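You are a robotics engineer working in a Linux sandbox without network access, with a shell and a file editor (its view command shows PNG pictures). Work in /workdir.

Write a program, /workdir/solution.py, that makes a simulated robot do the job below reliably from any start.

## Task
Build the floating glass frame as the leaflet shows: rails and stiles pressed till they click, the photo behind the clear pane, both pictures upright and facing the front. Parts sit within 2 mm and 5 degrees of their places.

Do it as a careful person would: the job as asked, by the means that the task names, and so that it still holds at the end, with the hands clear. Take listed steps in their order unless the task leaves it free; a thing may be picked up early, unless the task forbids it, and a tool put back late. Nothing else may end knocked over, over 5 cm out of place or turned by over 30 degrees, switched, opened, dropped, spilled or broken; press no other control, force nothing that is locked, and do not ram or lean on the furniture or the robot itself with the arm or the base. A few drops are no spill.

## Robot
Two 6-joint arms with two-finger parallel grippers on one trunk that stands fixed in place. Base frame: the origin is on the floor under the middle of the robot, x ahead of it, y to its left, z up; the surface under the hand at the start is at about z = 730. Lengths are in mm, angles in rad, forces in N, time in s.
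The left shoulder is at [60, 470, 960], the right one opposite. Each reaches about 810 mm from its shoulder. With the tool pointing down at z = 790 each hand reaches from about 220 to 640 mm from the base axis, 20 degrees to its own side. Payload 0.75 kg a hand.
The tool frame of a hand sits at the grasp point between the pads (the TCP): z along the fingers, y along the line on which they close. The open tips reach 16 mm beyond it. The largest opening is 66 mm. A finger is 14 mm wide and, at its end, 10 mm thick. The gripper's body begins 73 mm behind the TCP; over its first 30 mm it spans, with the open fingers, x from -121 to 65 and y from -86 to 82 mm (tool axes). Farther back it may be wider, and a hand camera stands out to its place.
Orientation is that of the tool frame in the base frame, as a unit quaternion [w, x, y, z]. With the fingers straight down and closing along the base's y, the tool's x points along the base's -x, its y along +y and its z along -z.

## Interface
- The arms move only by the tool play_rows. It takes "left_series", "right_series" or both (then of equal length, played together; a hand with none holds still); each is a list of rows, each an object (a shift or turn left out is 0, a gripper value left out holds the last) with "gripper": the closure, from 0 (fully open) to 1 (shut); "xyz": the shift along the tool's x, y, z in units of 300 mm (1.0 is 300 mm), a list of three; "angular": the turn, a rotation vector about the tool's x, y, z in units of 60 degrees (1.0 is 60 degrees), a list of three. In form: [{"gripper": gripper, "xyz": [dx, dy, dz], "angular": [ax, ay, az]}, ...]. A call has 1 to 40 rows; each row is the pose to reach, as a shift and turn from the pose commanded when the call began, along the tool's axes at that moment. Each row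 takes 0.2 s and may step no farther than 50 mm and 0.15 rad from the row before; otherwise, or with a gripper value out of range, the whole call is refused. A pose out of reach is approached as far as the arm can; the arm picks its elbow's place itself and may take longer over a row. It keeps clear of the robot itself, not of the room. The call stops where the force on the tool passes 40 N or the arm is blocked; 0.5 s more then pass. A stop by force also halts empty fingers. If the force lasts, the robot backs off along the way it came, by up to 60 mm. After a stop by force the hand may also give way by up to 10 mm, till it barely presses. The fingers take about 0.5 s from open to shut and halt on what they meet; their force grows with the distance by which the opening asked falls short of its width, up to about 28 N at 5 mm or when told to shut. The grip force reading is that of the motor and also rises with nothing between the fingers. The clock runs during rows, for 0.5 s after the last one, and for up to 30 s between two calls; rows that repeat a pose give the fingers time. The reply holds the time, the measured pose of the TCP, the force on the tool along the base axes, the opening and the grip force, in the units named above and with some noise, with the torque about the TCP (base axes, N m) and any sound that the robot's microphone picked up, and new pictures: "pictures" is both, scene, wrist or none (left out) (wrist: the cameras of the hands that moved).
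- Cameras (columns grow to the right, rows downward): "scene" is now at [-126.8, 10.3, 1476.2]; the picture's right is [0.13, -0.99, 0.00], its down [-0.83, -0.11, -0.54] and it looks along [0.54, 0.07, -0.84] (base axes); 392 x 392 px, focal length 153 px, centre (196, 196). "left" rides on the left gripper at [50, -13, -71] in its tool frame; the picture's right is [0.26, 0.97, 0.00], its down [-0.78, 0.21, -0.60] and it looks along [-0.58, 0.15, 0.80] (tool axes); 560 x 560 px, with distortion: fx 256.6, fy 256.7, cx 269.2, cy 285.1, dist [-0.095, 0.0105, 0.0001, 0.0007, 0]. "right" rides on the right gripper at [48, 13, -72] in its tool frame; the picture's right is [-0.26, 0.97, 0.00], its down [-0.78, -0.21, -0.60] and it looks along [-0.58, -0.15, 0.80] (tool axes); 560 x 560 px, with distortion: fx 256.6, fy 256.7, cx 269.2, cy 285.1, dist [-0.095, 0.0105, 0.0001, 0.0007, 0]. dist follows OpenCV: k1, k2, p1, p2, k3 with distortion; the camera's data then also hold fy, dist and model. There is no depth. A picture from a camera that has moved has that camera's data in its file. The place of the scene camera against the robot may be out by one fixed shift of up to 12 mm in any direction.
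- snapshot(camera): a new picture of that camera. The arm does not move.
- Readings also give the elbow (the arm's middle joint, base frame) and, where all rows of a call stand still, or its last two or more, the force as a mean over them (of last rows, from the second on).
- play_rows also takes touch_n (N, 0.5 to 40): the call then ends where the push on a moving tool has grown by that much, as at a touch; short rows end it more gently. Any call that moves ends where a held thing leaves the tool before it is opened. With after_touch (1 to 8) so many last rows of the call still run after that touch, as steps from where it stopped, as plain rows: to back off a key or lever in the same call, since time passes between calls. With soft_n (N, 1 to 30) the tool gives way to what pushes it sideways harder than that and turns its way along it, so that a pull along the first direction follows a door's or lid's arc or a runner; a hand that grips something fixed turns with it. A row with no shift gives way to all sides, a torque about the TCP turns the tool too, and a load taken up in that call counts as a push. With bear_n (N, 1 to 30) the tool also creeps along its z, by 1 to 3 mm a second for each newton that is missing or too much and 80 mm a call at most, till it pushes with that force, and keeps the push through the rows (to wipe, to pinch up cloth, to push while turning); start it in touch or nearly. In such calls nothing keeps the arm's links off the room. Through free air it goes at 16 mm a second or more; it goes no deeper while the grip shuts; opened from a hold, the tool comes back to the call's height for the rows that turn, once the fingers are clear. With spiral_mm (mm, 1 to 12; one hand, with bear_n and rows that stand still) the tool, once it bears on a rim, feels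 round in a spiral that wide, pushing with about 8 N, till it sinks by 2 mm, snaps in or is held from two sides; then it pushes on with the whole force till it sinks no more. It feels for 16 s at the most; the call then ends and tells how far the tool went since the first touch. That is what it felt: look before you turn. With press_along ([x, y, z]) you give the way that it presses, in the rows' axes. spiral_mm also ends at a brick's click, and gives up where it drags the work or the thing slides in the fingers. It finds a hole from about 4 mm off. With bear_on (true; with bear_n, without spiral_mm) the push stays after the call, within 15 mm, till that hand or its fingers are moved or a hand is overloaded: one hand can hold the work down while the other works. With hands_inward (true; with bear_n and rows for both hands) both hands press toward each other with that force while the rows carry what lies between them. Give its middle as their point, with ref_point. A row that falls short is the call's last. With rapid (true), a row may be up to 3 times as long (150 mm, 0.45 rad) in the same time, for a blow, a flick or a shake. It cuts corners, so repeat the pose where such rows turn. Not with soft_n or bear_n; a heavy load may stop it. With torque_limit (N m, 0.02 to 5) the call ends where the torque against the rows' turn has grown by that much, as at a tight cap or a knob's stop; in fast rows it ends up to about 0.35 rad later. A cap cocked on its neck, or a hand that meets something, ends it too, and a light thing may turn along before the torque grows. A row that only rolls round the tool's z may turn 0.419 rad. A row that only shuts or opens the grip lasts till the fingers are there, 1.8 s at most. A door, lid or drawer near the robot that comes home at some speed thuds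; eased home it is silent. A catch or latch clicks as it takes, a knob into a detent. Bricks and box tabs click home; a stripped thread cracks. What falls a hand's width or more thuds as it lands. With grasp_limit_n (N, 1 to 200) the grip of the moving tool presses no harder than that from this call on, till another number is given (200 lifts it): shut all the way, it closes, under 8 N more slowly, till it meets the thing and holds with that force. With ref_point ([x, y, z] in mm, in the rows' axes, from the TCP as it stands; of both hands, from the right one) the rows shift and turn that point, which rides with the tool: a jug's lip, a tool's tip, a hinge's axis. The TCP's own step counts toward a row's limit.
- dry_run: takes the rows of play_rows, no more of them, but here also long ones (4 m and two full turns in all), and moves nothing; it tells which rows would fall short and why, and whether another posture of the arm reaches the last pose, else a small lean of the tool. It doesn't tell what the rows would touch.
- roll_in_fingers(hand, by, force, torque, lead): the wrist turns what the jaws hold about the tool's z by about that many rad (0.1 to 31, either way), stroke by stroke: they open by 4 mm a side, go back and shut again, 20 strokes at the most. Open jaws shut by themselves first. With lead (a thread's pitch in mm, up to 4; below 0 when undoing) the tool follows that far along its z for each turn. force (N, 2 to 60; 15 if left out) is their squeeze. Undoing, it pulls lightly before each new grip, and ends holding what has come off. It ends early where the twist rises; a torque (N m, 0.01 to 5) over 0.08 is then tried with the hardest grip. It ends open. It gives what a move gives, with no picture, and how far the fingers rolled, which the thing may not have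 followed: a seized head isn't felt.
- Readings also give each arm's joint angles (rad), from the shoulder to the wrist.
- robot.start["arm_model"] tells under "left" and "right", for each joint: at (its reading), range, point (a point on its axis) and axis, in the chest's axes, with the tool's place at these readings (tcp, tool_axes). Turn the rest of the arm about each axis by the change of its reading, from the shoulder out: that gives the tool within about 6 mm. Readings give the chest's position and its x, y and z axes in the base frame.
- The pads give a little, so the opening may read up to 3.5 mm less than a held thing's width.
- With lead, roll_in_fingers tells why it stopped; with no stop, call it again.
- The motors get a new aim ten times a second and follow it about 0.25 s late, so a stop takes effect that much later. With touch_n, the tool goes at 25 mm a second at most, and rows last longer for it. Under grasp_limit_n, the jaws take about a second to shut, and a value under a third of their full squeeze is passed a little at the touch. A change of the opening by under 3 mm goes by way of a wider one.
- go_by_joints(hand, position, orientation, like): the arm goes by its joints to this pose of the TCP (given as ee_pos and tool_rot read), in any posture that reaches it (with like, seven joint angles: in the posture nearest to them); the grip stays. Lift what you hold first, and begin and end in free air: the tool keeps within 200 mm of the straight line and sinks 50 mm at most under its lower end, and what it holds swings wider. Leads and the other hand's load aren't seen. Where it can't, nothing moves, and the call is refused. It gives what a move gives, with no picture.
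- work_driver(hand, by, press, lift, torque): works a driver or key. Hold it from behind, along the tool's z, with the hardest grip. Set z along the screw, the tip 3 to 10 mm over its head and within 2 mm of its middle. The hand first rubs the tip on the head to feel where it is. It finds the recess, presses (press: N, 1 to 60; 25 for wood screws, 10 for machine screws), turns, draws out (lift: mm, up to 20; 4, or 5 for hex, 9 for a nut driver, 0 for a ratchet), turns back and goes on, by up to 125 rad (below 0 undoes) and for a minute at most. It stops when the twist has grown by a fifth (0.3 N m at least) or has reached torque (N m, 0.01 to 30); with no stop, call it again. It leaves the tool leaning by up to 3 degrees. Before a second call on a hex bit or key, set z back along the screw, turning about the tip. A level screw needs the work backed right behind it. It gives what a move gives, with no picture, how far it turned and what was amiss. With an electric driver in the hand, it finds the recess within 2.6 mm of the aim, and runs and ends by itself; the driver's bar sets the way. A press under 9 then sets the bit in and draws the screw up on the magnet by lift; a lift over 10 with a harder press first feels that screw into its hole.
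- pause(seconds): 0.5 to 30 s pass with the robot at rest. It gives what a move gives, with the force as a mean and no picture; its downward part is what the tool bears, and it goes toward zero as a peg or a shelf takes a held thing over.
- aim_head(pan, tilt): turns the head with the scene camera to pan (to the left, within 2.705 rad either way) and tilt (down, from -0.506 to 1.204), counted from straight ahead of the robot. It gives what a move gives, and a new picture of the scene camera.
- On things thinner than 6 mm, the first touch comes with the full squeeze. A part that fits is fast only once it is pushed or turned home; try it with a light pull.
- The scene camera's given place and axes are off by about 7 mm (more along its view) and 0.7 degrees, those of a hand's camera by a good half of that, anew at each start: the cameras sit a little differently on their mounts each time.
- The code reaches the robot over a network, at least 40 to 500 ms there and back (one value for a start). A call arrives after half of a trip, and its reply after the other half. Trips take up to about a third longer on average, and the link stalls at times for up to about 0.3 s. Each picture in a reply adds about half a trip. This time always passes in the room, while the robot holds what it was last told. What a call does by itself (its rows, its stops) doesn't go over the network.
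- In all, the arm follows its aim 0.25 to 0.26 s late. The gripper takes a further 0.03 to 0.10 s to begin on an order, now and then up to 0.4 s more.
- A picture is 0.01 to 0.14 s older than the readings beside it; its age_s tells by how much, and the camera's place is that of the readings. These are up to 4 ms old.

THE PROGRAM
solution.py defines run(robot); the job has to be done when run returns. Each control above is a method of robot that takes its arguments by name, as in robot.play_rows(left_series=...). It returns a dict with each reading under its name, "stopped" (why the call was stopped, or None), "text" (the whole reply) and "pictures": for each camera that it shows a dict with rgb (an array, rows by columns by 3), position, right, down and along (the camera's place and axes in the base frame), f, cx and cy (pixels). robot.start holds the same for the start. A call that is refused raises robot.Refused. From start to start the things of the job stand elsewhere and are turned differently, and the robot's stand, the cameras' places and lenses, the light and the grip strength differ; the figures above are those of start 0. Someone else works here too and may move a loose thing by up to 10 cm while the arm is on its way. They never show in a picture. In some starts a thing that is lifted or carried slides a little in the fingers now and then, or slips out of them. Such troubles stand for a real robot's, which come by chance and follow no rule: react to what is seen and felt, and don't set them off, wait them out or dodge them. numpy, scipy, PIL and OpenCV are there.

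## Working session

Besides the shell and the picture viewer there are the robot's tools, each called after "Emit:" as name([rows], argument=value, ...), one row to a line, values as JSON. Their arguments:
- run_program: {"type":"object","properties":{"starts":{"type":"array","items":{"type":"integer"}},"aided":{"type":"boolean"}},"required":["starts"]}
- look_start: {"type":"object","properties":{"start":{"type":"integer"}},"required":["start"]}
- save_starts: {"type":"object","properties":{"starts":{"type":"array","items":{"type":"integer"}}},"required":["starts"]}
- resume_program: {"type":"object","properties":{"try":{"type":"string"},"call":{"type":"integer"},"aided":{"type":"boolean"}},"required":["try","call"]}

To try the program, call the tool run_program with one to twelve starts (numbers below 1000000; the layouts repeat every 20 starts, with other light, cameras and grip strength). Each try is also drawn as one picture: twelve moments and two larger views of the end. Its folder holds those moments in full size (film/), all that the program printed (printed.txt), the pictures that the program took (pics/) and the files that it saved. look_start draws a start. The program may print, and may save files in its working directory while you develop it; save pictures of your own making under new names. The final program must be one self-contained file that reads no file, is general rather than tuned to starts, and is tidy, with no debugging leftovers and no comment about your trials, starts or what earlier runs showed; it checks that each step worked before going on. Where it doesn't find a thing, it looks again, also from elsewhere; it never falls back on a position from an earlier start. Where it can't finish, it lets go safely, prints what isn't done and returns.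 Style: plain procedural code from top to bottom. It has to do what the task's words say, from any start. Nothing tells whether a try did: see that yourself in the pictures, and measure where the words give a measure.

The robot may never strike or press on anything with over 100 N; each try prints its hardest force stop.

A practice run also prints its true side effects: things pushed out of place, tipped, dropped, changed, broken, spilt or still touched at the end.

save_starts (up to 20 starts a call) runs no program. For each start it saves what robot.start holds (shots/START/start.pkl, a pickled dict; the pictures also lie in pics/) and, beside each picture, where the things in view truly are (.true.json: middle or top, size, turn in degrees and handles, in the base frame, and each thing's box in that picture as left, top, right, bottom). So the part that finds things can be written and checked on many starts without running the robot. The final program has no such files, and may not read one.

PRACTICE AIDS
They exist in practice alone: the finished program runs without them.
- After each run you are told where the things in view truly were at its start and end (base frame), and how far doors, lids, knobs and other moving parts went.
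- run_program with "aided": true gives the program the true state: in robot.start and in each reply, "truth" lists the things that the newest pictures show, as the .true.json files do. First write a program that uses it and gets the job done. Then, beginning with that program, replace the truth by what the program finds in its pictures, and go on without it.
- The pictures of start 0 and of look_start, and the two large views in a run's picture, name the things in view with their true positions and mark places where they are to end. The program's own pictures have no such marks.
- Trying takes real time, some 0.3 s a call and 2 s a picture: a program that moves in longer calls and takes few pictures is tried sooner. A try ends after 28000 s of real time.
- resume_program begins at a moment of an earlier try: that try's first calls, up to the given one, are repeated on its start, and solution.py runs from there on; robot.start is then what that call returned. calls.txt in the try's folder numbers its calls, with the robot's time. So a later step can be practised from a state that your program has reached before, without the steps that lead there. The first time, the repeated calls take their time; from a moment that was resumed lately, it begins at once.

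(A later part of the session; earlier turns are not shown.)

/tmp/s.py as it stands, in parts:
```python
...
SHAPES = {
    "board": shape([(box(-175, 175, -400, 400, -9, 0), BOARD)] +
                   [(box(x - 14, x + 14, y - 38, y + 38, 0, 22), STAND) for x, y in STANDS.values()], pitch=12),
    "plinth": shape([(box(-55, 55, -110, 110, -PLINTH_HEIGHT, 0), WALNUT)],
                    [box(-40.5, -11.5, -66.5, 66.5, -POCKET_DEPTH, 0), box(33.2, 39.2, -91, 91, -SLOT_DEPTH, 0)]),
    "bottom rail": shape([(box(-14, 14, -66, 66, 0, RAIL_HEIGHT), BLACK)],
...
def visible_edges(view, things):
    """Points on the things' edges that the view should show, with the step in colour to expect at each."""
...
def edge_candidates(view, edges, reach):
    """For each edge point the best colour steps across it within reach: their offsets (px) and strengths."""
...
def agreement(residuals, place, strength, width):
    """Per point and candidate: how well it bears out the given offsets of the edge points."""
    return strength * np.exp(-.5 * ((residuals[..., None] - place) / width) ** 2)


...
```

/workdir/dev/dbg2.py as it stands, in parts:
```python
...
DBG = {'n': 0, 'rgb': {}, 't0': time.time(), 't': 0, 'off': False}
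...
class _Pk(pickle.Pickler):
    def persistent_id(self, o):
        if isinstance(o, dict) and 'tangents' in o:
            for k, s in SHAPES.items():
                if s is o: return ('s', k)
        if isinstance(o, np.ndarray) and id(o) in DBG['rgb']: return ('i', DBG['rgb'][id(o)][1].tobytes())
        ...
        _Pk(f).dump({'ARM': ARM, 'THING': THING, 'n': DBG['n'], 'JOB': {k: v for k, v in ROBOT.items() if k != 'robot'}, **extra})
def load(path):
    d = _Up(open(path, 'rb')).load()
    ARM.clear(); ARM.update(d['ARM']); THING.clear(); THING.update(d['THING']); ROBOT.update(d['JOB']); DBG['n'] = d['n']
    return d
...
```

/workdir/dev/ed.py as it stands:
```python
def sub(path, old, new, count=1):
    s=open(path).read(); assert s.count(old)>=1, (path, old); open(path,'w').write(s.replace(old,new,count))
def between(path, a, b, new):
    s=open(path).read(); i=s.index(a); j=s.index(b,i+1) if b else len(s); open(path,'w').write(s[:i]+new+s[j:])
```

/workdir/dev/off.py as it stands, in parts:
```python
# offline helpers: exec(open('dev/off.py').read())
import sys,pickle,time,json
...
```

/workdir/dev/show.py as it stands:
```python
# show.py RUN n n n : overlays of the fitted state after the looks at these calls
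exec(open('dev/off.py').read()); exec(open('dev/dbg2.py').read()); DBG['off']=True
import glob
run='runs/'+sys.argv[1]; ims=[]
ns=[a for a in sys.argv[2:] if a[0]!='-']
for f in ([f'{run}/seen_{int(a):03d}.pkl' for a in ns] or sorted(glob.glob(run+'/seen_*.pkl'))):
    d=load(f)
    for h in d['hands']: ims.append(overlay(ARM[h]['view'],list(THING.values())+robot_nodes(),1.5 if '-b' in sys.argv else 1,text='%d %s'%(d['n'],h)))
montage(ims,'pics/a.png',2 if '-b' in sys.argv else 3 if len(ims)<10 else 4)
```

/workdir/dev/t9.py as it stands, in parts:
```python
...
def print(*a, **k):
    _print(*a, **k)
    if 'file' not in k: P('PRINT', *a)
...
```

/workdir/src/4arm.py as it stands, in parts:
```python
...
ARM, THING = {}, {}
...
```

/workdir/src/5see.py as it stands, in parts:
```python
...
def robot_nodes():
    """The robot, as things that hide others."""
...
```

View /workdir/pics/a.png

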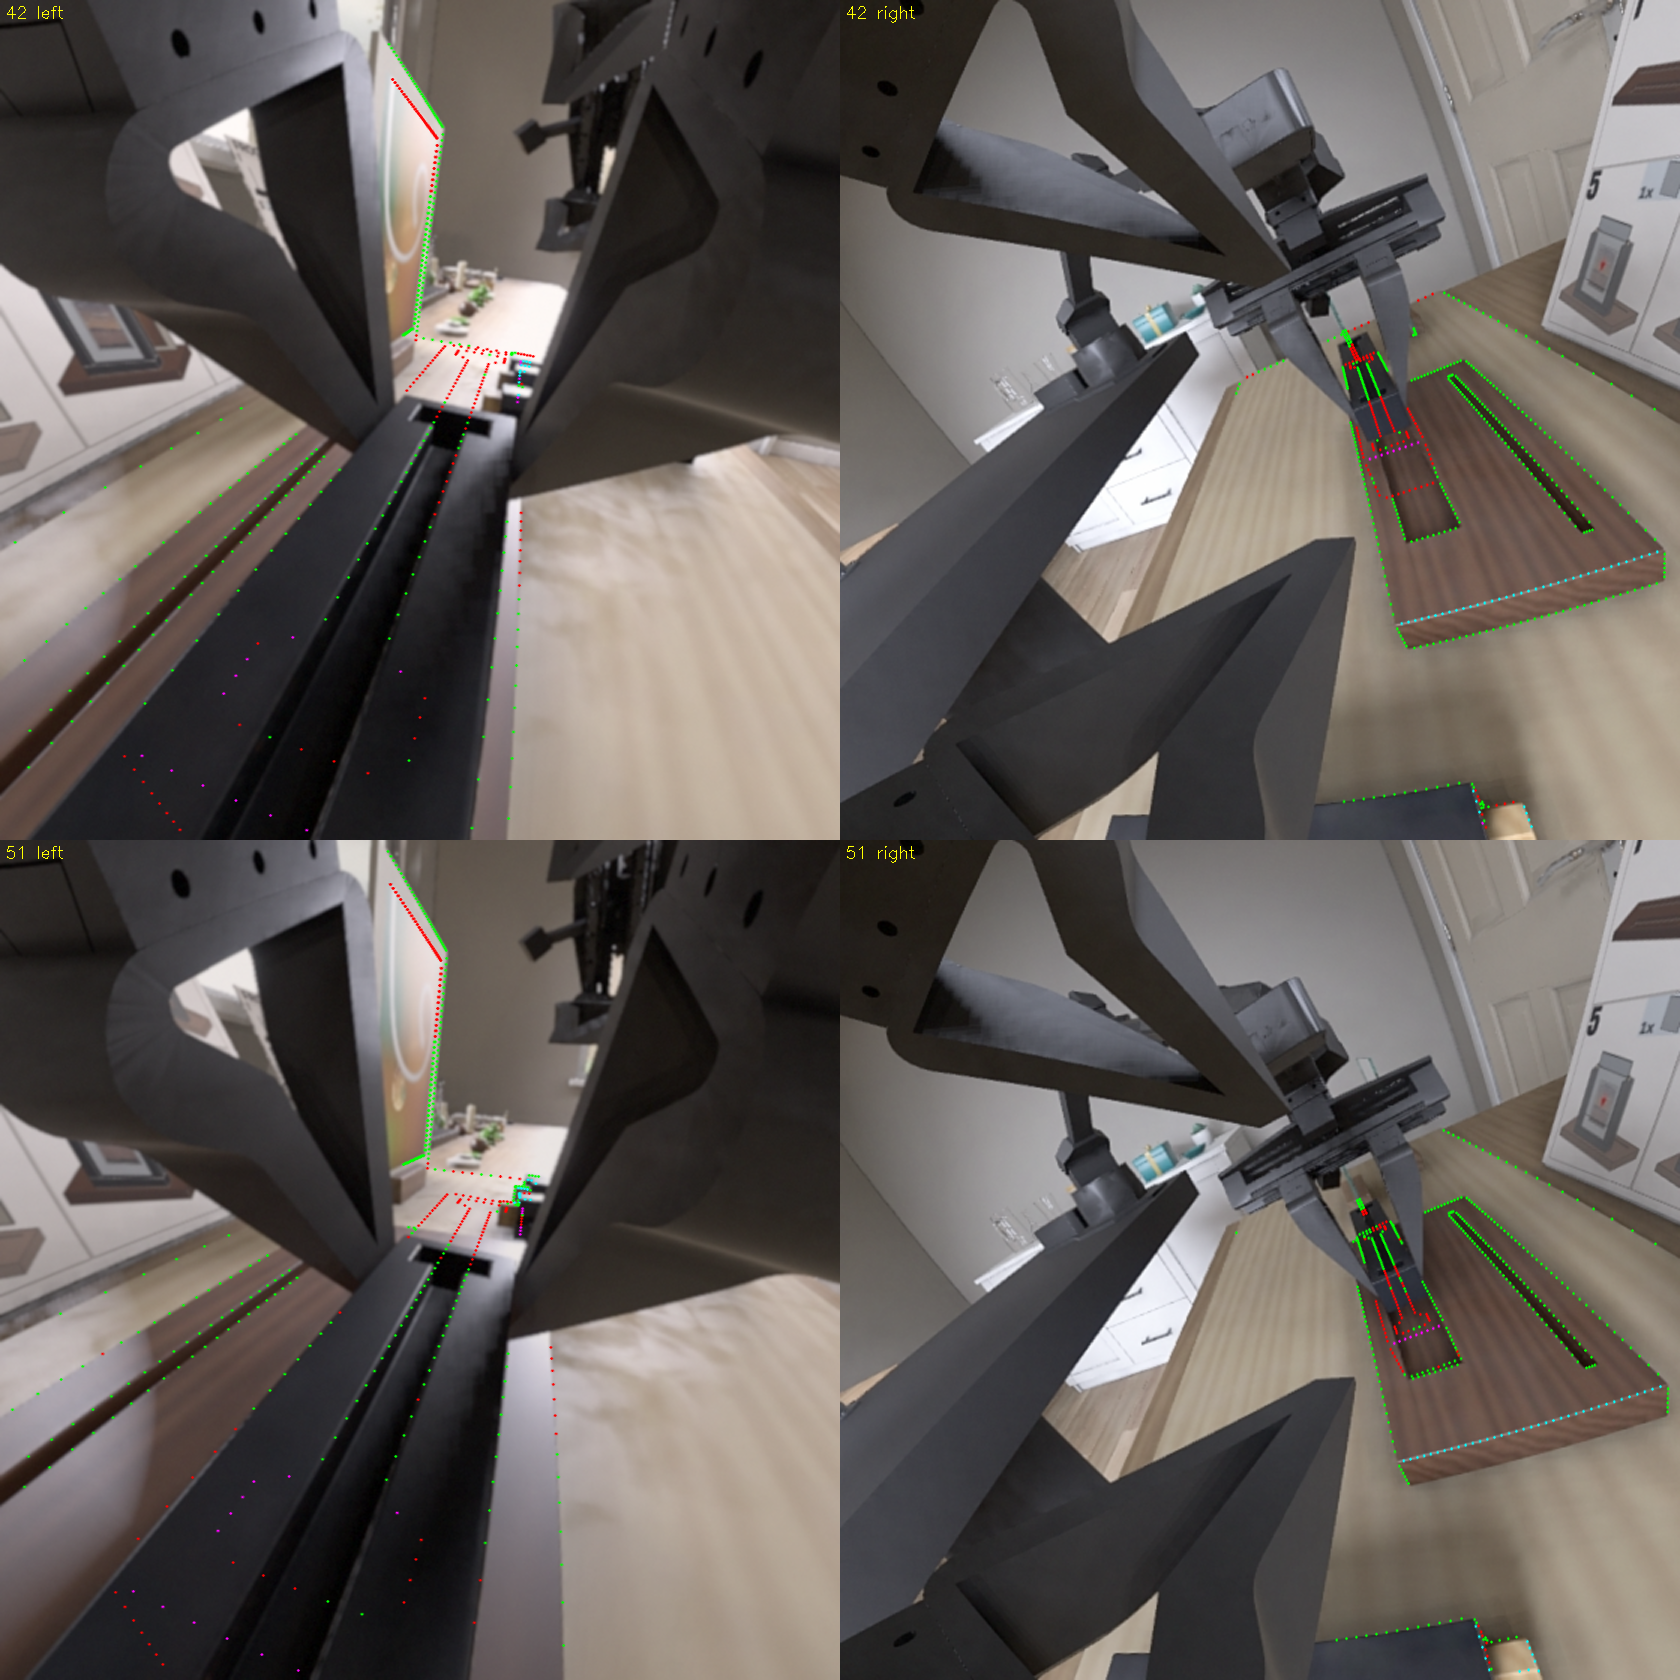

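```bash
cd /workdir && python dev/show.py 017_start1 10 13 19 21 27 30 33 37
```

```text
(no output)
```

View /workdir/pics/a.png

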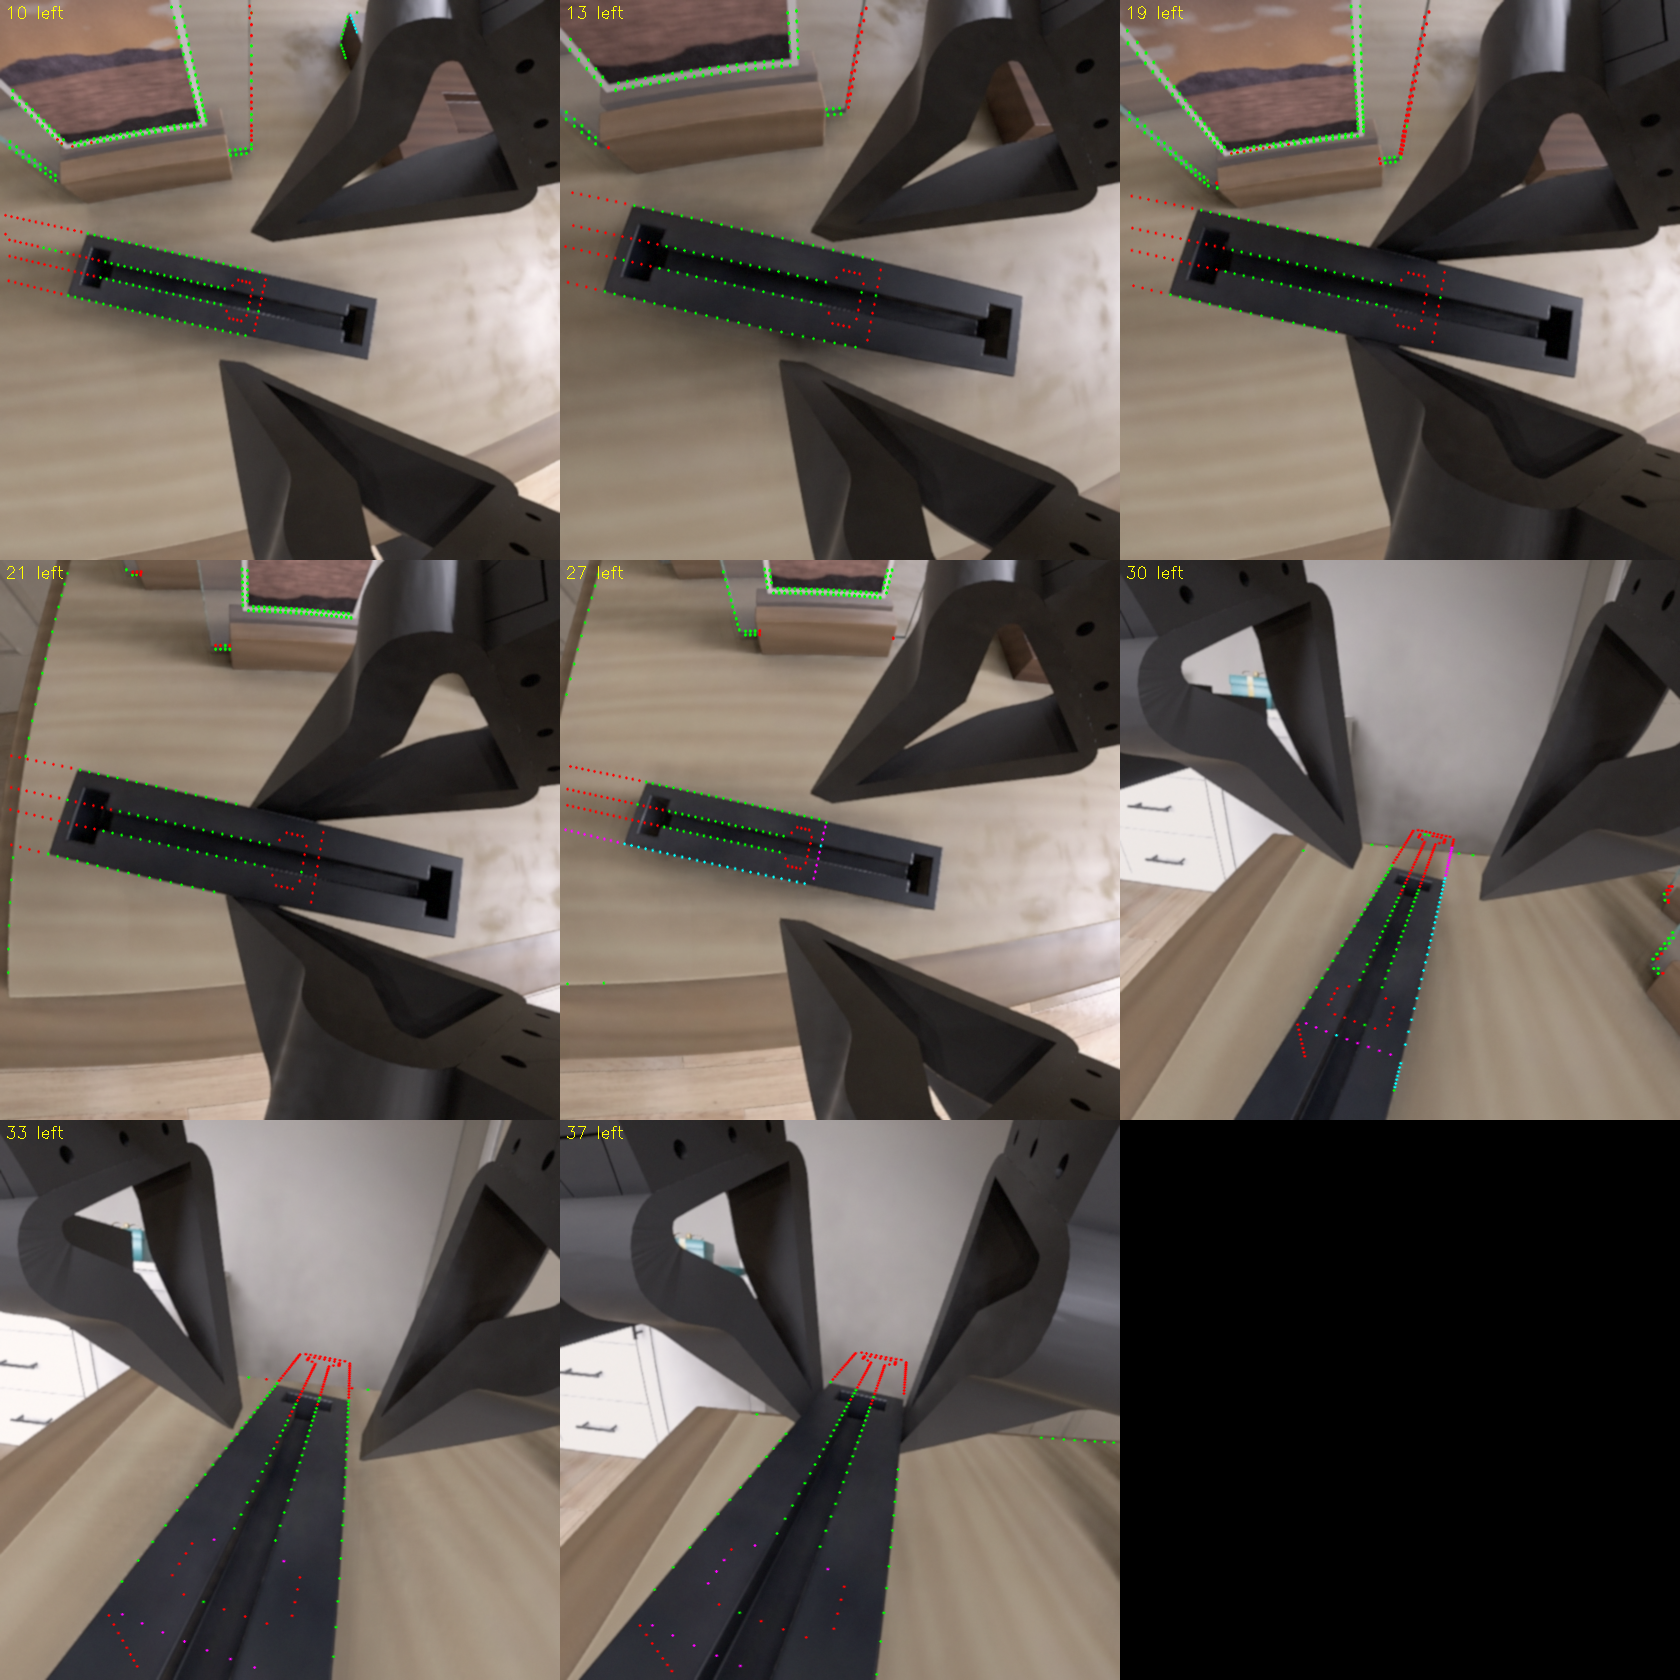

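```bash
cd /workdir && ls runs/017_start8 | grep -v pkl; ls runs/017_start8/pics | head -3; cat runs/017_start8/printed.txt | tail -20; python -c "
import json,glob
f=sorted(glob.glob('shots/0/pics/*.true.json'))[0]; print(f); print(open(f).read()[:1500])"; du -sh runs; df -h . | tail -1
```

```text
calls.txt
film
film.png
log.txt
pics
printed.txt
solution.py
states.txt
000_left.json
000_left.png
000_right.json
DONE second stile [ -0.09   0.46 -12.9   -0.15   0.08   2.18] clicks 3 t 515
DONE photo pane [-0.94  2.21  1.46  0.34 -0.77  0.79] clicks 3 t 636
DONE clear pane [ 7.51  1.95 -8.01 -1.46 -2.84 -0.73] clicks 3 t 787
the top rail has slipped out of the fingers; trying again
the top rail does not go into its seat; trying again
the top rail does not go into its seat; trying again
the top rail does not go into its seat; trying again
the top rail does not go into its seat; trying again
the top rail does not go into its seat; trying again
Traceback (most recent call last):
  File "solution.py", line 1559, in run
    try: f(robot)
         ~^^^^^^^
  File "solution.py", line 1579, in run
    install(name); print('DONE',name,rel(name),'clicks',ROBOT['clicks'],'t %.0f'%DBG['t']); checkpoint('in '+name)
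    ~~~~~~~^^^^^^
  File "solution.py", line 1460, in install
    raise Trouble(f"the {name} could not be fitted")
<run_path>.Trouble: the top rail could not be fitted

shots/0/pics/000_left.true.json
{"time_s": 0.0, "things": [{"name": "sunset photo pane", "centre": [443.0, 290.0, 816.0], "size": [105.0, 3.0, 146.0], "yaw": -90.0, "tilt": 1, "foot_top_z": [743.0, 889.0], "box": [328, 239, 413, 309]}, {"name": "clear cover pane", "centre": [518.0, 350.0, 816.0], "size": [105.0, 3.0, 146.0], "yaw": -90.0, "tilt": 1, "foot_top_z": [743.0, 889.0], "box": [342, 284, 378, 350]}, {"name": "backdrop picture", "centre": [538.0, -205.0, 850.0], "size": [180.0, 5.0, 215.0], "yaw": -90.0, "tilt": 1, "foot_top_z": [743.0, 958.0], "box": [-44, 290, 37, 347]}, {"name": "mortised bottom rail", "centre": [395.0, 299.0, 751.0], "size": [132.0, 28.0, 24.0], "yaw": -98.0, "tilt": 0, "foot_top_z": [739.0, 763.0], "box": [335, 194, 422, 250]}, {"name": "grooved stile", "centre": [368.0, -132.0, 753.0], "size": [18.0, 28.0, 159.0], "yaw": -88.0, "tilt": 90, "foot_top_z": [739.0, 767.0], "box": [32, 35, 102, 189]}, {"name": "grooved stile", "centre": [360.0, -186.0, 753.0], "size": [18.0, 28.0, 159.0], "yaw": -93.0, "tilt": 90, "foot_top_z": [739.0, 767.0], "box": [-16, 15, 63, 175]}, {"name": "nailed top rail", "centre": [412.0, -285.0, 747.0], "size": [132.0, 28.0, 17.0], "yaw": -137.0, "tilt": 0, "foot_top_z": [739.0, 756.0], "box": [-40, 110, 21, 187]}, {"name": "floating frame parts board", "centre": [425.0, 50.0, 745.0], "size": [800.0, 350.0, 31.0], "yaw": -90.0, "tilt": 0, "foot_top_z": [730.0, 761.0], "box": [-43, -13, 513, 321]}, {"name": "weighted plinth", "centre": [475.0, 50.0, 749.
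3.4G	runs
/dev/vda        252G  4.9G   77G   6% /
```

```bash
cd /workdir && cat > dev/d1.py <<'E'
# statistics of found shares by edge direction for held / wanted parts
exec(open('dev/off.py').read()); exec(open('dev/dbg2.py').read()); DBG['off']=True
import glob
for run in sys.argv[1:]:
    out={}
    for f in sorted(glob.glob('runs/%s/look_*.pkl'%run)):
        w=load(f)['wanted']; g=f.replace('look_','seen_')
        if not w or not os.path.exists(g): continue
        d=load(g); name=w[0]; things=list(THING.values())+robot_nodes(); k=list(THING).index(name)
        c=np.zeros((3,2))
        for h in d['hands']:
            v=ARM[h]['view']; e=visible_edges(v,things)
            if not len(e['owner']): continue
            pl,st=edge_candidates(v,e,3); hit=e['signed']&(agreement(np.zeros(len(pl)),pl,st,.8).max(1)>.2)
            S=SHAPES[name]; ax=dict(zip(S['lines'],np.abs(S['tangents']).argmax(1)))
            for l,o,hh,p in zip(e['line'],e['owner'],hit,e['plain']):
                if o==k: c[ax[l%1000]]+=[hh,hh|p]
        c=c.astype(int); L=1 if 'rail' in name else 2
        cross=c.sum(0)-c[L]
        out.setdefault(name,[]).append('%d%s:%d/%d,%d/%d'%(d['n'],'' if len(d['hands'])>1 else '*',*c[L],*cross))
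    for n,v in out.items(): _print(run,n,' '.join(v[:14]))
E
python dev/d1.py 017_start8 017_start10 017_start3 017_start1 017_start14
```

```text
bash:  4311 Killed                     python dev/d1.py 017_start8 017_start10 017_start3 017_start1 017_start14
```

```bash
cd /workdir && python - <<'E'
exec(open('dev/ed.py').read())
sub('dev/dbg2.py',"def load(path):\n","def load(path):\n    DBG['rgb'].clear()\n")
sub('dev/d1.py',"        d=load(g);","        if len(out.get(w[0],[]))>=14: continue\n        d=load(g);")
E
time python dev/d1.py 017_start8 017_start10 017_start3 017_start1 017_start14
```

```text
Traceback (most recent call last):
  File "/workdir/dev/d1.py", line 22, in <module>
    for n,v in out.items(): _print(run,n,' '.join(v[:14]))
                            ^^^^^^
NameError: name '_print' is not defined. Did you mean: 'print'?

real	0m32.346s
user	0m28.748s
sys	0m2.236s
```

```bash
cd /workdir && sed -i 's/_print(/print(/' dev/d1.py && (python dev/d1.py 017_start8 017_start1 017_start14 > /tmp/a.txt & python dev/d1.py 017_start10 017_start3 > /tmp/b.txt; wait); cat /tmp/a.txt /tmp/b.txt
```

```text
017_start8 bottom rail 14*:151/161,23/23 17*:145/155,20/20 21*:102/102,22/22 26:285/285,67/68 29:244/245,55/55 32:242/242,53/53 35:248/249,52/52 38:248/249,53/53 42:240/241,45/45 45:233/233,45/45 48:226/226,42/42 51:228/228,42/42 56:311/325,54/54
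017_start8 first stile 60*:83/83,29/29 63*:75/75,25/26 70*:67/67,28/28 75:154/157,52/61 78:183/185,60/68 81:183/186,55/63 84:183/186,56/63 87:181/184,56/64 91:180/183,53/62 94:180/182,54/62 98:179/181,60/66 101:167/168,45/53 104:163/164,48/57 107:166/167,48/56
017_start8 top rail 1000:93/97,20/34 1003:83/98,19/33 1006:103/103,21/35 1010:94/97,20/34 1013:92/98,19/33 1017:89/100,21/35 1020:90/99,27/38 1023:90/99,25/34 1026:99/103,20/34 1029:95/103,19/33 1033:86/99,21/35 1036:81/99,21/35 1040:74/91,30/36 1043:90/104,20/34
017_start8 second stile 131*:75/83,19/25 134*:127/127,22/28 139*:26/33,25/26 142*:42/49,35/35 148*:134/135,44/46 152*:142/142,23/24 155*:44/44,6/6 159*:58/58,8/8 165:165/171,50/50 168:168/173,51/51 171:154/172,52/52 174:160/180,51/52 177:165/198,50/52 181:162/177,55/56
017_start8 photo pane 279*:184/261,172/183 282*:167/242,149/171 286*:168/193,135/144 291:638/686,323/364 294:663/714,324/376 297:655/702,318/382 300:651/703,333/385 303:654/702,331/386 307:656/712,315/386 310:664/717,357/421 313:623/682,350/409 316:561/627,310/413 319:507/578,262/388 322:406/478,262/355
017_start8 clear pane 339*:258/272,116/116 342*:263/287,120/120 349*:201/201,180/182 355:412/475,289/356 358:386/468,191/222 361:349/440,158/210 365:367/466,174/228 368:395/475,311/356 372:402/478,322/356 375:396/474,213/258 378:382/468,254/317 381:378/469,258/304 384:372/461,190/244 388:325/472,100/212
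017_start1 bottom rail 10*:92/114,2/10 13*:87/98,2/10 19*:70/82,1/9 21*:70/82,1/10 27*:62/74,1/1 30*:59/78,4/21 33*:84/115,1/18 37*:66/96,1/17 42:125/161,12/49 45:135/170,27/55 48:121/157,29/56 51:138/173,32/56 54:129/164,8/39 58:127/164,30/51
017_start14 bottom rail 14*:166/166,31/31 17*:114/114,16/16 21*:126/127,16/16 24*:103/125,17/17 29*:148/149,24/26 33*:163/163,32/32 37*:126/126,32/32 42*:116/117,23/32 47:228/234,60/65 50:241/244,64/69 53:244/249,64/70 56:252/255,64/71 59:241/246,58/63 63:249/255,64/70
017_start10 bottom rail 10*:0/80,3/27 19*:163/163,27/27 22*:151/161,18/20 25*:133/134,19/21 29:257/257,64/64 32:209/220,59/59 35:217/224,60/60 38:215/225,60/60 41:219/230,60/60 45:212/219,48/48 48:207/218,47/47 51:208/218,46/46 54:208/217,47/47 59:280/284,56/56
017_start10 first stile 63*:83/83,43/46 67*:124/124,30/34 71*:27/27,34/34 73*:48/48,35/35 79*:139/139,42/42 83*:83/83,17/17 87*:90/109,25/25 90*:60/60,21/21 95:207/207,66/66 98:202/202,70/70 101:190/200,72/72 104:184/195,73/73 107:189/199,72/72 111:202/204,69/69
017_start10 second stile 151*:83/84,18/18 155*:78/78,15/16 159*:76/76,15/15 166:181/187,58/62 169:195/201,72/75 172:195/201,71/75 175:194/202,69/75 178:198/204,69/75 182:200/206,62/64 185:178/181,42/42 188:190/191,40/40 191:181/183,41/41 196:217/241,46/47
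017_start10 photo pane 199*:78/138,148/148 202*:124/187,152/152 205*:44/96,52/56 211:394/490,296/337 214:403/495,295/337 217:403/495,300/338 220:400/496,302/338 223:403/496,304/344 227:400/482,302/332 230:371/468,302/340 233:343/436,302/342 236:301/402,366/388 239:261/364,283/371 242:245/322,263/339
017_start10 clear pane 253*:171/222,111/112 256*:23/193,0/0
017_start3 bottom rail 12*:0/80,0/18 21*:165/165,20/28 24*:132/132,10/16 28*:113/113,16/16 31*:111/111,12/12 37*:139/139,16/16 40*:159/164,32/32 44*:153/165,32/32 47*:148/148,32/32 52:271/274,64/65 55:260/276,62/62 58:259/276,66/66 61:263/279,69/69 64:265/280,67/67
017_start3 first stile 86*:96/96,35/41 89*:81/82,30/36 92*:25/26,37/37 95*:45/45,33/34 101*:89/99,35/37 105*:77/77,15/15 108*:75/82,15/15 112*:52/52,15/15 118:167/179,68/74 121:185/196,58/69 124:181/192,58/70 127:168/178,57/70 130:170/172,62/69 134:167/196,49/60
017_start3 backdrop 1001*:1/20,19/19 1006:114/161,95/150 1009:60/95,52/55 1012:65/100,59/61 1015:88/133,78/79 1019:54/90,42/46 1022:92/144,91/91 1026:92/143,104/106 1029:87/125,75/76 1032:78/112,66/67 1035:84/121,72/75 1038:91/133,88/93 1042:58/86,38/40 1045:54/84,22/26
017_start3 second stile 448*:82/84,22/22 452*:107/111,17/17 456*:81/81,19/19 462:192/193,56/61 465:134/138,62/67 468:131/136,55/59 471:135/139,49/55 474:138/143,52/61 478:131/146,38/42 481:153/159,30/30 484:158/162,30/30 487:163/168,28/28 492:203/219,34/35
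017_start3 photo pane 495*:145/231,110/159 498*:102/194,69/133 504*:88/146,72/107 510:595/668,376/395 513:620/696,366/396 516:622/694,369/397 520:563/631,353/392 523:561/626,355/387 526:522/580,345/388 529:483/565,323/390 532:447/532,329/397 535:403/432,390/438 538:322/389,285/416 541:328/409,306/391
017_start3 clear pane 781*:238/248,121/125 785*:203/204,116/116 790*:158/158,119/127 795:303/400,253/304 798:290/386,194/262 801:277/384,111/185 804:285/386,105/188 808:270/367,113/151 811:233/314,74/86 814:116/165,141/242 817:89/129,153/273 820:36/60,84/154 823:25/28,77/140 828:6/10,94/118
017_start3 top rail 831*:48/78,27/27 835*:70/80,18/18 839*:61/61,18/18 845:103/108,41/41 848:104/108,34/34 851:101/106,34/34 854:103/109,37/37 857:104/109,40/40 861:89/97,39/39 864:78/79,29/29 867:63/63,30/30 870:68/68,30/30 873:60/60,30/30 876:61/61,29/29
```

```bash
cd /workdir && grep -n "slipped" runs/017_start8/log.txt | head -2; W=200 ./lg 017_start8 405 440 'miss \[|innov' | head -60; cat runs/017_start8/calls.txt | sed -n 415,425p
```

```text
959:[445 858s] PRINT the top rail has slipped out of the fingers; trying again
[406 776s] LOOK ['left', 'right'] ['clear pane'] 1.0s plinth 380/401 board 50/50 photo 107/249 clear 137/221 backdr 19/20 bottom 13/31 first 79/149 top ra 69/69 second 195/213
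[406 776s] clear pane moved [0.48 -0.71 -0.25 -0.4 -0.23 -0.43] at [-27.11 3.18 27.82 -0.04 -1.25 179.05] sd [0.17 1.09 0.47 0.4 0.09 0.13]
[406 776s] REL clear pane [0.64 3.18 15.82 0.8 -0.03 -0.94] sd [0.17 1.09 0.47 0.4 0.09 0.13] plinth [469.32 143.05 759.5]
[407 780s] l 9 at [441.91 147.24 936.6] F [-2.9, 4.3, 12.9] op 2.4 
[409 780s] LOOK ['left', 'right'] ['clear pane'] 1.1s plinth 376/398 board 49/50 photo 101/248 clear 140/223 backdr 21/31 bottom 11/30 first 73/139 top ra 72/72 second 176/190
[409 780s] clear pane moved [0.1 -1.71 -0.1 -0.72 -0.05 -0.23] at [-27.01 2.84 27.73 -0.08 -1.32 179.06] sd [0.17 1.03 0.45 0.37 0.08 0.12]
[409 780s] REL clear pane [0.74 2.84 15.73 0.84 -0.05 -0.93] sd [0.17 1.03 0.45 0.37 0.08 0.12] plinth [469.2 142.78 759.66]
[410 783s] l 3 at [441.4 147.1 937.48] F [-4.0, 1.9, 0.2] op 2.4 
[411 784s] l 1 at [441.59 146.69 937.56] F [-3.0, 1.1, 0.8] op 20.3 
[412 787s] l 7 at [441.76 160.99 964.53] F [-1.5, -0.1, -2.4] op 20.3 
[414 787s] LOOK ['left', 'right'] ['clear pane'] 3.9s plinth 365/383 board 67/76 photo 140/332 clear 80/138 backdr 47/47 bottom 10/21 first 186/261 top ra 79/84 second 217/239
[414 787s] board moved [-1.15 0.84 1. -0.13 -0.14 -0.04] at [-49.71 2.01 -18.48 0.35 -0.53 3.13] sd [0.92 1.13 0.64 0.18 0.24 0.17]
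[414 787s] clear pane moved [-7.51 -1.95 -8.01 1.46 2.84 -0.73] at [-20.24 1.95 3.99 -4.44 2.29 179.2] sd [1.29 2.26 1.81 0.93 0.61 0.28]
[414 787s] second stile moved [-0.17 0.35 1.42 0.28 0.17 0.68] at [-25.65 -56.55 6.47 -0.05 -0.69 -176.57] sd [0.23 0.5 0.24 0.24 0.11 0.48]
[414 787s] PRINT DONE clear pane [7.51 1.95 -8.01 -1.46 -2.84 -0.73] clicks 3 t 787
[414 787s] CHECKPOINT in clear pane
[414 787s] PLAN top rail right cost 0.0 pad [0. 0. 10.] dir [0. 0. -1.] camx [-0. -1. -0.] stop [-152.11 -166.58 -21.84 1.71 0.74 -131.8] 7.6s
[415 800s] r 1 at [371.81 -0.65 1083.32] F [0.6, 0.2, 0.8] op 45.9 
[416 806s] r 25 at [364.82 -170.87 793.75] F [-1.4, -1.7, 0.8] op 45.9 
[417 806s] LOOK ['right'] ['top rail'] 0.7s board 19/20 backdr 60/74 top ra 70/98
[417 806s] backdrop moved [-1.03 0.28 1.11 0.13 -0.46 -0.27] at [77.44 -247.71 -14.78 0.6 -2.95 2.2] sd [1.66 0.74 0.95 0.36 0.91 0.74]
[417 806s] top rail moved [0.81 1.3 0.17 0.28 -0.06 0.25] at [-91.53 -322.51 -22.87 1.65 0.47 -88.78] sd [0.79 1.09 0.37 0.2 0.23 0.27]
[418 809s] r 3 at [367.81 -173.54 786.1] F [2.9, 1.9, 0.8] op 45.9 
[419 810s] r 3 at [365.54 -176.74 783.55] F [2.8, 3.6, -1.6] op 45.9 
[420 812s] r 6 at [364.14 -177.38 760.41] F [-1.8, -2.9, 0.3] op 45.9 
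[421 812s] LOOK ['right'] ['top rail'] 0.4s board 12/18 backdr 41/54 top ra 69/98
[421 812s] top rail moved [-0. 0.1 0.15 -0.03 -0.05 -0.09] at [-91.43 -322.52 -22.72 1.59 0.45 -88.87] sd [0.55 0.74 0.32 0.17 0.22 0.19]
[422 814s] r 3 at [365.84 -174.83 759.73] F [-2.1, -1.4, 0.5] op 45.9 
[423 815s] r 1 at [365.6 -174.31 759.81] F [-1.6, -1.7, 0.9] op 26.7 
[424 818s] r 8 at [364.21 -175.24 790.47] F [-0.7, 0.3, -3.6] op 26.7 
[425 818s] LOOK ['right'] ['top rail'] 0.6s board 14/16 backdr 45/56 top ra 50/50
[425 818s] top rail moved [-0.89 0.07 0.23 0.16 -0. 0.17] at [-93.19 -322.92 8.11 1.15 0.26 -88.61] sd [0.21 0.08 0.21 0.26 0.78 0.1]
[426 822s] r 14 at [315.34 -18.97 795.32] F [-0.4, -1.4, 0.4] op 26.7 
[427 822s] LOOK ['right'] ['top rail'] 0.3s plinth 10/15 board 9/16 backdr 6/9 top ra 44/44
[427 822s] top rail moved [-0.15 0.17 -1.22 -0.04 0.34 -0.03] at [-148.36 -164.16 14.64 3.08 1.19 -132.12] sd [0.18 0.08 0.19 0.24 0.63 0.09]
[428 825s] r 6 at [312.03 -17.32 767.57] F [-0.3, 0.4, 0.1] op 26.7 
[429 827s] r 3 at [310.54 -18.62 763.49] F [-2.0, -2.8, -0.3] op 26.7 
[430 828s] r 5 at [310.93 -18.72 762.28] F [0.4, 1.6, 11.4] op 26.7 
[431 830s] r 1 at [312.03 -18.54 761.9] F [-0.1, 0.3, 0.7] op 45.1 
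[432 832s] r 7 at [310.48 -20.69 791.53] F [1.3, 2.6, -0.7] op 45.1 
[433 832s] LOOK ['right'] ['top rail'] 0.7s plinth 5/8 board 15/19 backdr 39/50 top ra 95/98
[433 832s] top rail moved [-1.07 -1.49 0.58 0.24 -0.02 -0.] at [-152.52 -164.8 -21.23 1.82 0.46 -131.8] sd [0.58 0.7 0.35 0.25 0.29 0.25]
[433 832s] PLAN top rail left cost 0.4 pad [0. 0. 10.] dir [0. 0.26 -0.97] camx [-0. -0.97 -0.26] stop None 2.0s
[434 836s] l 1 at [444.3 162.22 971.24] F [4.3, -2.2, 1.3] op 46.7 
[435 841s] r 20 at [323.6 -437.69 1095.07] F [3.3, 0.9, 2.6] op 45.1 
[436 845s] l 16 at [304.17 -10.84 798.41] F [-0.6, 2.8, 0.6] op 46.7 
[437 845s] LOOK ['left'] ['top rail'] 0.6s plinth 35/37 board 11/23 backdr 87/99 bottom 10/14 top ra 57/61 second 11/11
[437 845s] top rail moved [-1.44 0.92 0.47 -0.18 0.04 -0.03] at [-151. -164.86 -19.62 1.62 0.6 -131.71] sd [0.57 0.6 0.34 0.2 0.3 0.19]
[438 848s] l 4 at [306.2 -14.18 785.77] F [0.6, -2.7, 0.3] op 46.7 
[439 849s] l 3 at [305.81 -8.49 781.79] F [1.8, -3.5, -1.5] op 46.7 
[440 851s] l 6 at [311.56 -16.66 765.12] F [-0.3, -0.8, 0.6] op 46.7 
415 800.2 s play_rows
416 806.1 s play_rows
417 806.4 s snapshot
418 808.6 s play_rows
419 810.0 s play_rows
420 811.9 s play_rows
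421 812.2 s snapshot
422 814.1 s play_rows
423 815.3 s play_rows
424 817.7 s play_rows
425 817.9 s snapshot
```

```bash
cd /workdir && W=330 ./lg 017_start8 440 456 'miss \[|innov' | head -40; grep -l "left the tool\|leaves\|no longer" runs/017*/log.txt; grep -h -o "\] [a-zA-Z][^]]*$" runs/017*/log.txt | sed 's/[0-9.]\+/N/g' | sort | uniq -c | sort -rn | grep -v -E "^ *[0-9]+ \] (op|N)" | head; grep -h -o "\['[^]]*'\]" runs/017*/log.txt | grep -v -E "^\['(left|right|first|second|top|bottom|photo|clear|backdrop)" | sed 's/[0-9.]\+/N/g' | sort | uniq -c | sort -rn | head -20
```

```text
[440 851s] l 6 at [311.56 -16.66 765.12] F [-0.3, -0.8, 0.6] op 46.7 
[441 851s] LOOK ['left'] ['top rail'] 0.4s plinth 8/8 board 4/16 backdr 68/77 top ra 97/97
[441 851s] top rail moved [-0. -0.54 0.05 0.11 -0.08 -0.04] at [-151.41 -164.5 -19.58 1.59 0.43 -131.75] sd [0.44 0.43 0.28 0.15 0.29 0.15]
[442 853s] l 3 at [311.43 -14.77 762.15] F [0.3, 1.0, 0.2] op 46.7 
[443 855s] l 1 at [311.2 -15.14 761.84] F [0.9, 0.9, 1.5] op 26.8 
[444 858s] l 8 at [310.08 -13.13 791.3] F [0.9, -2.7, 0.6] op 0.2 stopped in row 8 (left hand): the held thing left the tool; the commanded pose is now the measured one ['stopped in row 8 (left hand): the held thing left the tool; the commanded pose is now the measured one'] 
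[445 858s] PRINT the top rail has slipped out of the fingers; trying again
[446 860s] l 3 at [309.96 -12.66 791.76] F [-1.5, 3.3, -1.2] op 0.2 
[447 861s] r 3 at [321.9 -437.9 1094.11] F [3.3, 0.4, 2.7] op 45.1 
[449 864s] r 1 at [321.31 -437.92 1093.13] F [1.1, 0.3, 0.0] op 66.1 
[450 874s] r 24 at [192.47 -145.1 903.84] F [0.9, 1.8, 2.1] op 66.1 
[451 874s] LOOK ['right'] () 0.8s plinth 90/92 board 50/50 photo 0/2 backdr 175/178 bottom 11/15 second 63/63
[451 874s] board moved [2.08 -1.71 -0.29 -0.02 0.21 0.17] at [-47.85 -0.06 -18.95 0.49 -0.09 3.55] sd [0.64 0.81 0.41 0.1 0.14 0.17]
[451 874s] PLAN top rail left cost 0.4 pad [0. 0. 10.] dir [0. -0.26 -0.97] camx [-0. 0.97 -0.26] stop None 1.8s
[452 884s] l 1 at [310.95 -14.16 793.89] F [-0.1, -1.7, -1.2] op 45.9 
[453 886s] l 4 at [302.39 -4.95 788.77] F [1.2, -4.1, -1.4] op 45.9 
[454 886s] LOOK ['left'] ['top rail'] 0.7s plinth 25/25 board 0/12 backdr 77/88 bottom 9/9 top ra 94/94
[454 886s] top rail moved [1.37 -0.6 0.48 -0.07 -0.06 0.04] at [-150.82 -162.49 -19.97 0.19 -0.43 48.02] sd [0.48 0.48 0.29 0.18 0.29 0.18]
[455 888s] l 3 at [307.15 -9.15 790.12] F [-2.1, 5.1, -0.2] op 45.9 
[456 890s] l 3 at [306.95 -8.6 784.06] F [0.0, -1.2, 0.4] op 45.9 
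runs/017_start8/log.txt
     23 ] stop None Ns
     16 ] clicks N t N
     15 ] CHECKPOINT held bottom rail
      8 ] PRINT the bottom rail does not go into its seat; trying again
      6 ] CHECKPOINT held top rail
      5 ] PRINT the top rail does not go into its seat; trying again
      5 ] END real N s, cpu N s
      5 ] CHECKPOINT found
      4 ] Traceback (most recent call last):
      4 ] PRINT the left arm does not reach; trying again
     14 ['heard: snap']
      8 ['t']
      8 ['clicks']
      6 ['heard: pop']
      1 ['stopped in row N (left hand): the held thing left the tool; the commanded pose is now the measured one']
```

```bash
cd /workdir && grep -h -E "heard|PRINT" runs/017_start8/log.txt | sed 's/  */ /g' | cut -c1-130 | head -16; grep -h -E "heard|PRINT" runs/017_start3/log.txt | sed 's/  */ /g' | cut -c1-130 | tail -22; W=200 ./lr 017_start8 462 510
```

```text
[46 133s] l 6 at [444.39 153.71 777.46] F [2.3, -0.5, 14.8] op 27.2 ['heard: snap'] 
[56 143s] PRINT DONE bottom rail [ 0.09 0.7 -0.87 0.5 -0.8 -0.03] clicks 1 t 143
[115 250s] l 9 at [434.19 207.05 847.74] F [-4.4, 5.3, 10.6] op 17.1 ['heard: snap'] 
[128 265s] PRINT DONE first stile [ 0.04 0.91 0.66 -0.08 0.11 0.15] clicks 2 t 265
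[251 484s] l 9 at [436.03 86.56 817.38] F [-3.3, 6.6, 8.8] op 17.4 ['heard: snap'] 
[276 515s] PRINT DONE second stile [ -0.09 0.46 -12.9 -0.15 0.08 2.18] clicks 3 t 515
[336 636s] PRINT DONE photo pane [-0.94 2.21 1.46 0.34 -0.77 0.79] clicks 3 t 636
[414 787s] PRINT DONE clear pane [ 7.51 1.95 -8.01 -1.46 -2.84 -0.73] clicks 3 t 787
[445 858s] PRINT the top rail has slipped out of the fingers; trying again
[484 949s] l 9 at [442.33 142.39 934.37] F [-0.5, 0.5, 8.6] op 26.9 ['heard: snap'] 
[554 1037s] l 6 at [447.46 169.95 946.91] F [2.6, -1.4, 1.3] op 26.9 ['heard: pop'] 
[577 1070s] l 9 at [449.19 176.56 934.28] F [-2.8, 2.7, 11.5] op 26.9 ['heard: snap'] 
[665 1183s] PRINT the top rail does not go into its seat; trying again
[679 1226s] l 4 at [478.32 193.27 954.37] F [-3.5, 1.7, -2.4] op 27.3 ['heard: pop'] 
[816 1382s] PRINT the top rail does not go into its seat; trying again
[963 1581s] PRINT the top rail does not go into its seat; trying again
[12 59s] PRINT the bottom rail is not where it was; trying again
[69 181s] l 9 at [448.71 62.74 778.15] F [-2.8, 3.2, 7.3] op 27.0 ['heard: snap'] 
[82 194s] PRINT DONE bottom rail [ 0.11 -0.2 -0.12 0.58 -0.52 0.01] clicks 1 t 194
[135 316s] l 9 at [440.16 115.83 818.53] F [-3.9, 4.4, 8.7] op 17.6 ['heard: snap'] 
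[204 395s] l 5 at [433.64 112.28 834.23] F [-1.0, 0.3, 2.1] op 17.4 ['heard: pop'] 
[231 428s] l 9 at [432.39 107.57 817.48] F [-0.4, 4.8, 7.8] op 17.2 ['heard: snap'] 
[337 554s] l 7 at [406.24 78.32 821.09] F [-1.4, 2.7, -1.6] op 17.4 ['heard: pop'] 
[343 558s] PRINT the first stile does not go into its seat; trying again
[365 607s] l 9 at [402.05 77.94 816.79] F [-4.2, 9.3, 8.2] op 16.9 ['heard: snap'] 
[443 693s] PRINT DONE first stile [-0.26 0.07 0.62 -0.03 -0. -1.01] clicks 2 t 693
[445 703s] l 24 at [ 324.4 419.98 1089.08] F [2.9, -0.3, 0.1] op 35.4 ['heard: pop'] 
[492 787s] PRINT DONE second stile [ 6.74 -1.64 -3.69 -0.03 0.76 5.21] clicks 1 t 787
[732 1149s] PRINT the photo pane does not go into its seat; trying again
[778 1223s] PRINT DONE photo pane [-1.42 -5.97 -0.69 -0.12 -0.57 -1.11] clicks 1 t 1223
[828 1320s] PRINT DONE clear pane [-0.63 -2.5 -2.28 -0.67 0.16 1.01] clicks 1 t 1320
[858 1383s] r 5 at [407.21 21.81 940.93] F [-0.7, 0.1, -0.7] op 26.9 ['heard: snap'] 
[900 1431s] r 9 at [408.19 17.64 933.81] F [4.1, 1.3, 16.5] op 26.8 ['heard: pop'] 
[975 1512s] r 10 at [410.78 24.54 932.48] F [0.3, -1.1, 0.8] op 26.8 ['heard: snap'] 
[991 1534s] PRINT DONE top rail [ -8.38 -12.89 -10.36 18.38 0.06 1.44] clicks 2 t 1534
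[1116 1707s] PRINT DONE backdrop [ 1.03 -1.93 -1.77 -1.33 0.39 0.52] clicks 2 t 1707
[462] l 8 F [0.9, -3.4, -1.5] [463] CHECKPOINT held top rail
[464] l 23 F [1.7, -1.0, 1.2] [465] r 30 F [-1.0, -3.3, -0.5]  R [-0.67 2.91 33.54 -1. 0.11 -0.94] p 469.86 140.5
[468] l 5 F [0.6, -1.1, 0.7]  R [1.83 4.4 18.49 -0.08 0.57 -0.23] p 469.72 140.71
[471] l 3 F [3.7, -1.5, 0.1]  R [1.14 3.42 14.07 -0.26 0.43 -0.57] p 469.83 140.91
[474] l 3 F [6.5, -2.1, 0.6]  R [1.04 3.08 12.21 -0.21 0.12 -0.6] p 469.82 141.01
[477] l 3 F [-1.3, 0.9, -2.5]  R [-0.17 3.43 14.36 -0.09 0.42 -0.64] p 469.87 141.
[480] l 5 F [-4.7, 2.3, 0.2] [481] l 10 F [0.3, 0.4, 1.8]  R [-0.45 2.34 4.38 -0.15 0.91 -0.31] p 469.83 141.39
[484] l 9 F [-0.5, 0.5, 8.6] ['heard: snap']  R [-0.1 2.26 1.17 -0.75 0.72 -0.38] p 469.89 141.2
[487] l 6 F [1.8, -0.7, 16.0]  R [-0.36 2.12 1.24 -0.73 0.65 -0.3] p 470.02 141.21
[490] l 6 F [1.7, -0.4, 19.0]  R [-0.66 2.02 1.3 -0.6 0.83 -0.32] p 470.01 141.28
[493] l 6 F [1.8, -1.1, 22.7]  R [-0.69 1.9 1.21 -0.67 0.58 -0.33] p 470.17 141.4
[496] l 6 F [-0.4, 0.2, 21.3]  R [-0.96 1.94 1.41 -0.72 0.54 -0.36] p 470.14 141.5
[499] l 3 F [-5.5, 3.5, -6.9] [500] l 6 F [-2.2, 1.4, -12.6]  R [-1.72 1.1 6.1 -0.25 1.1 -1.] p 467.39 145.28
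[503] l 5 F [1.5, -1.4, -11.1]  R [-0.2 1.24 8.01 -0.11 0.1 -0.76] p 468.58 146.25
[506] l 4 F [2.5, -1.8, -12.4]  R [-0.21 1.31 11.01 -0.3 0.05 -1.07] p 469.13 146.89
[509] l 3 F [5.1, -3.4, -11.7] 
```

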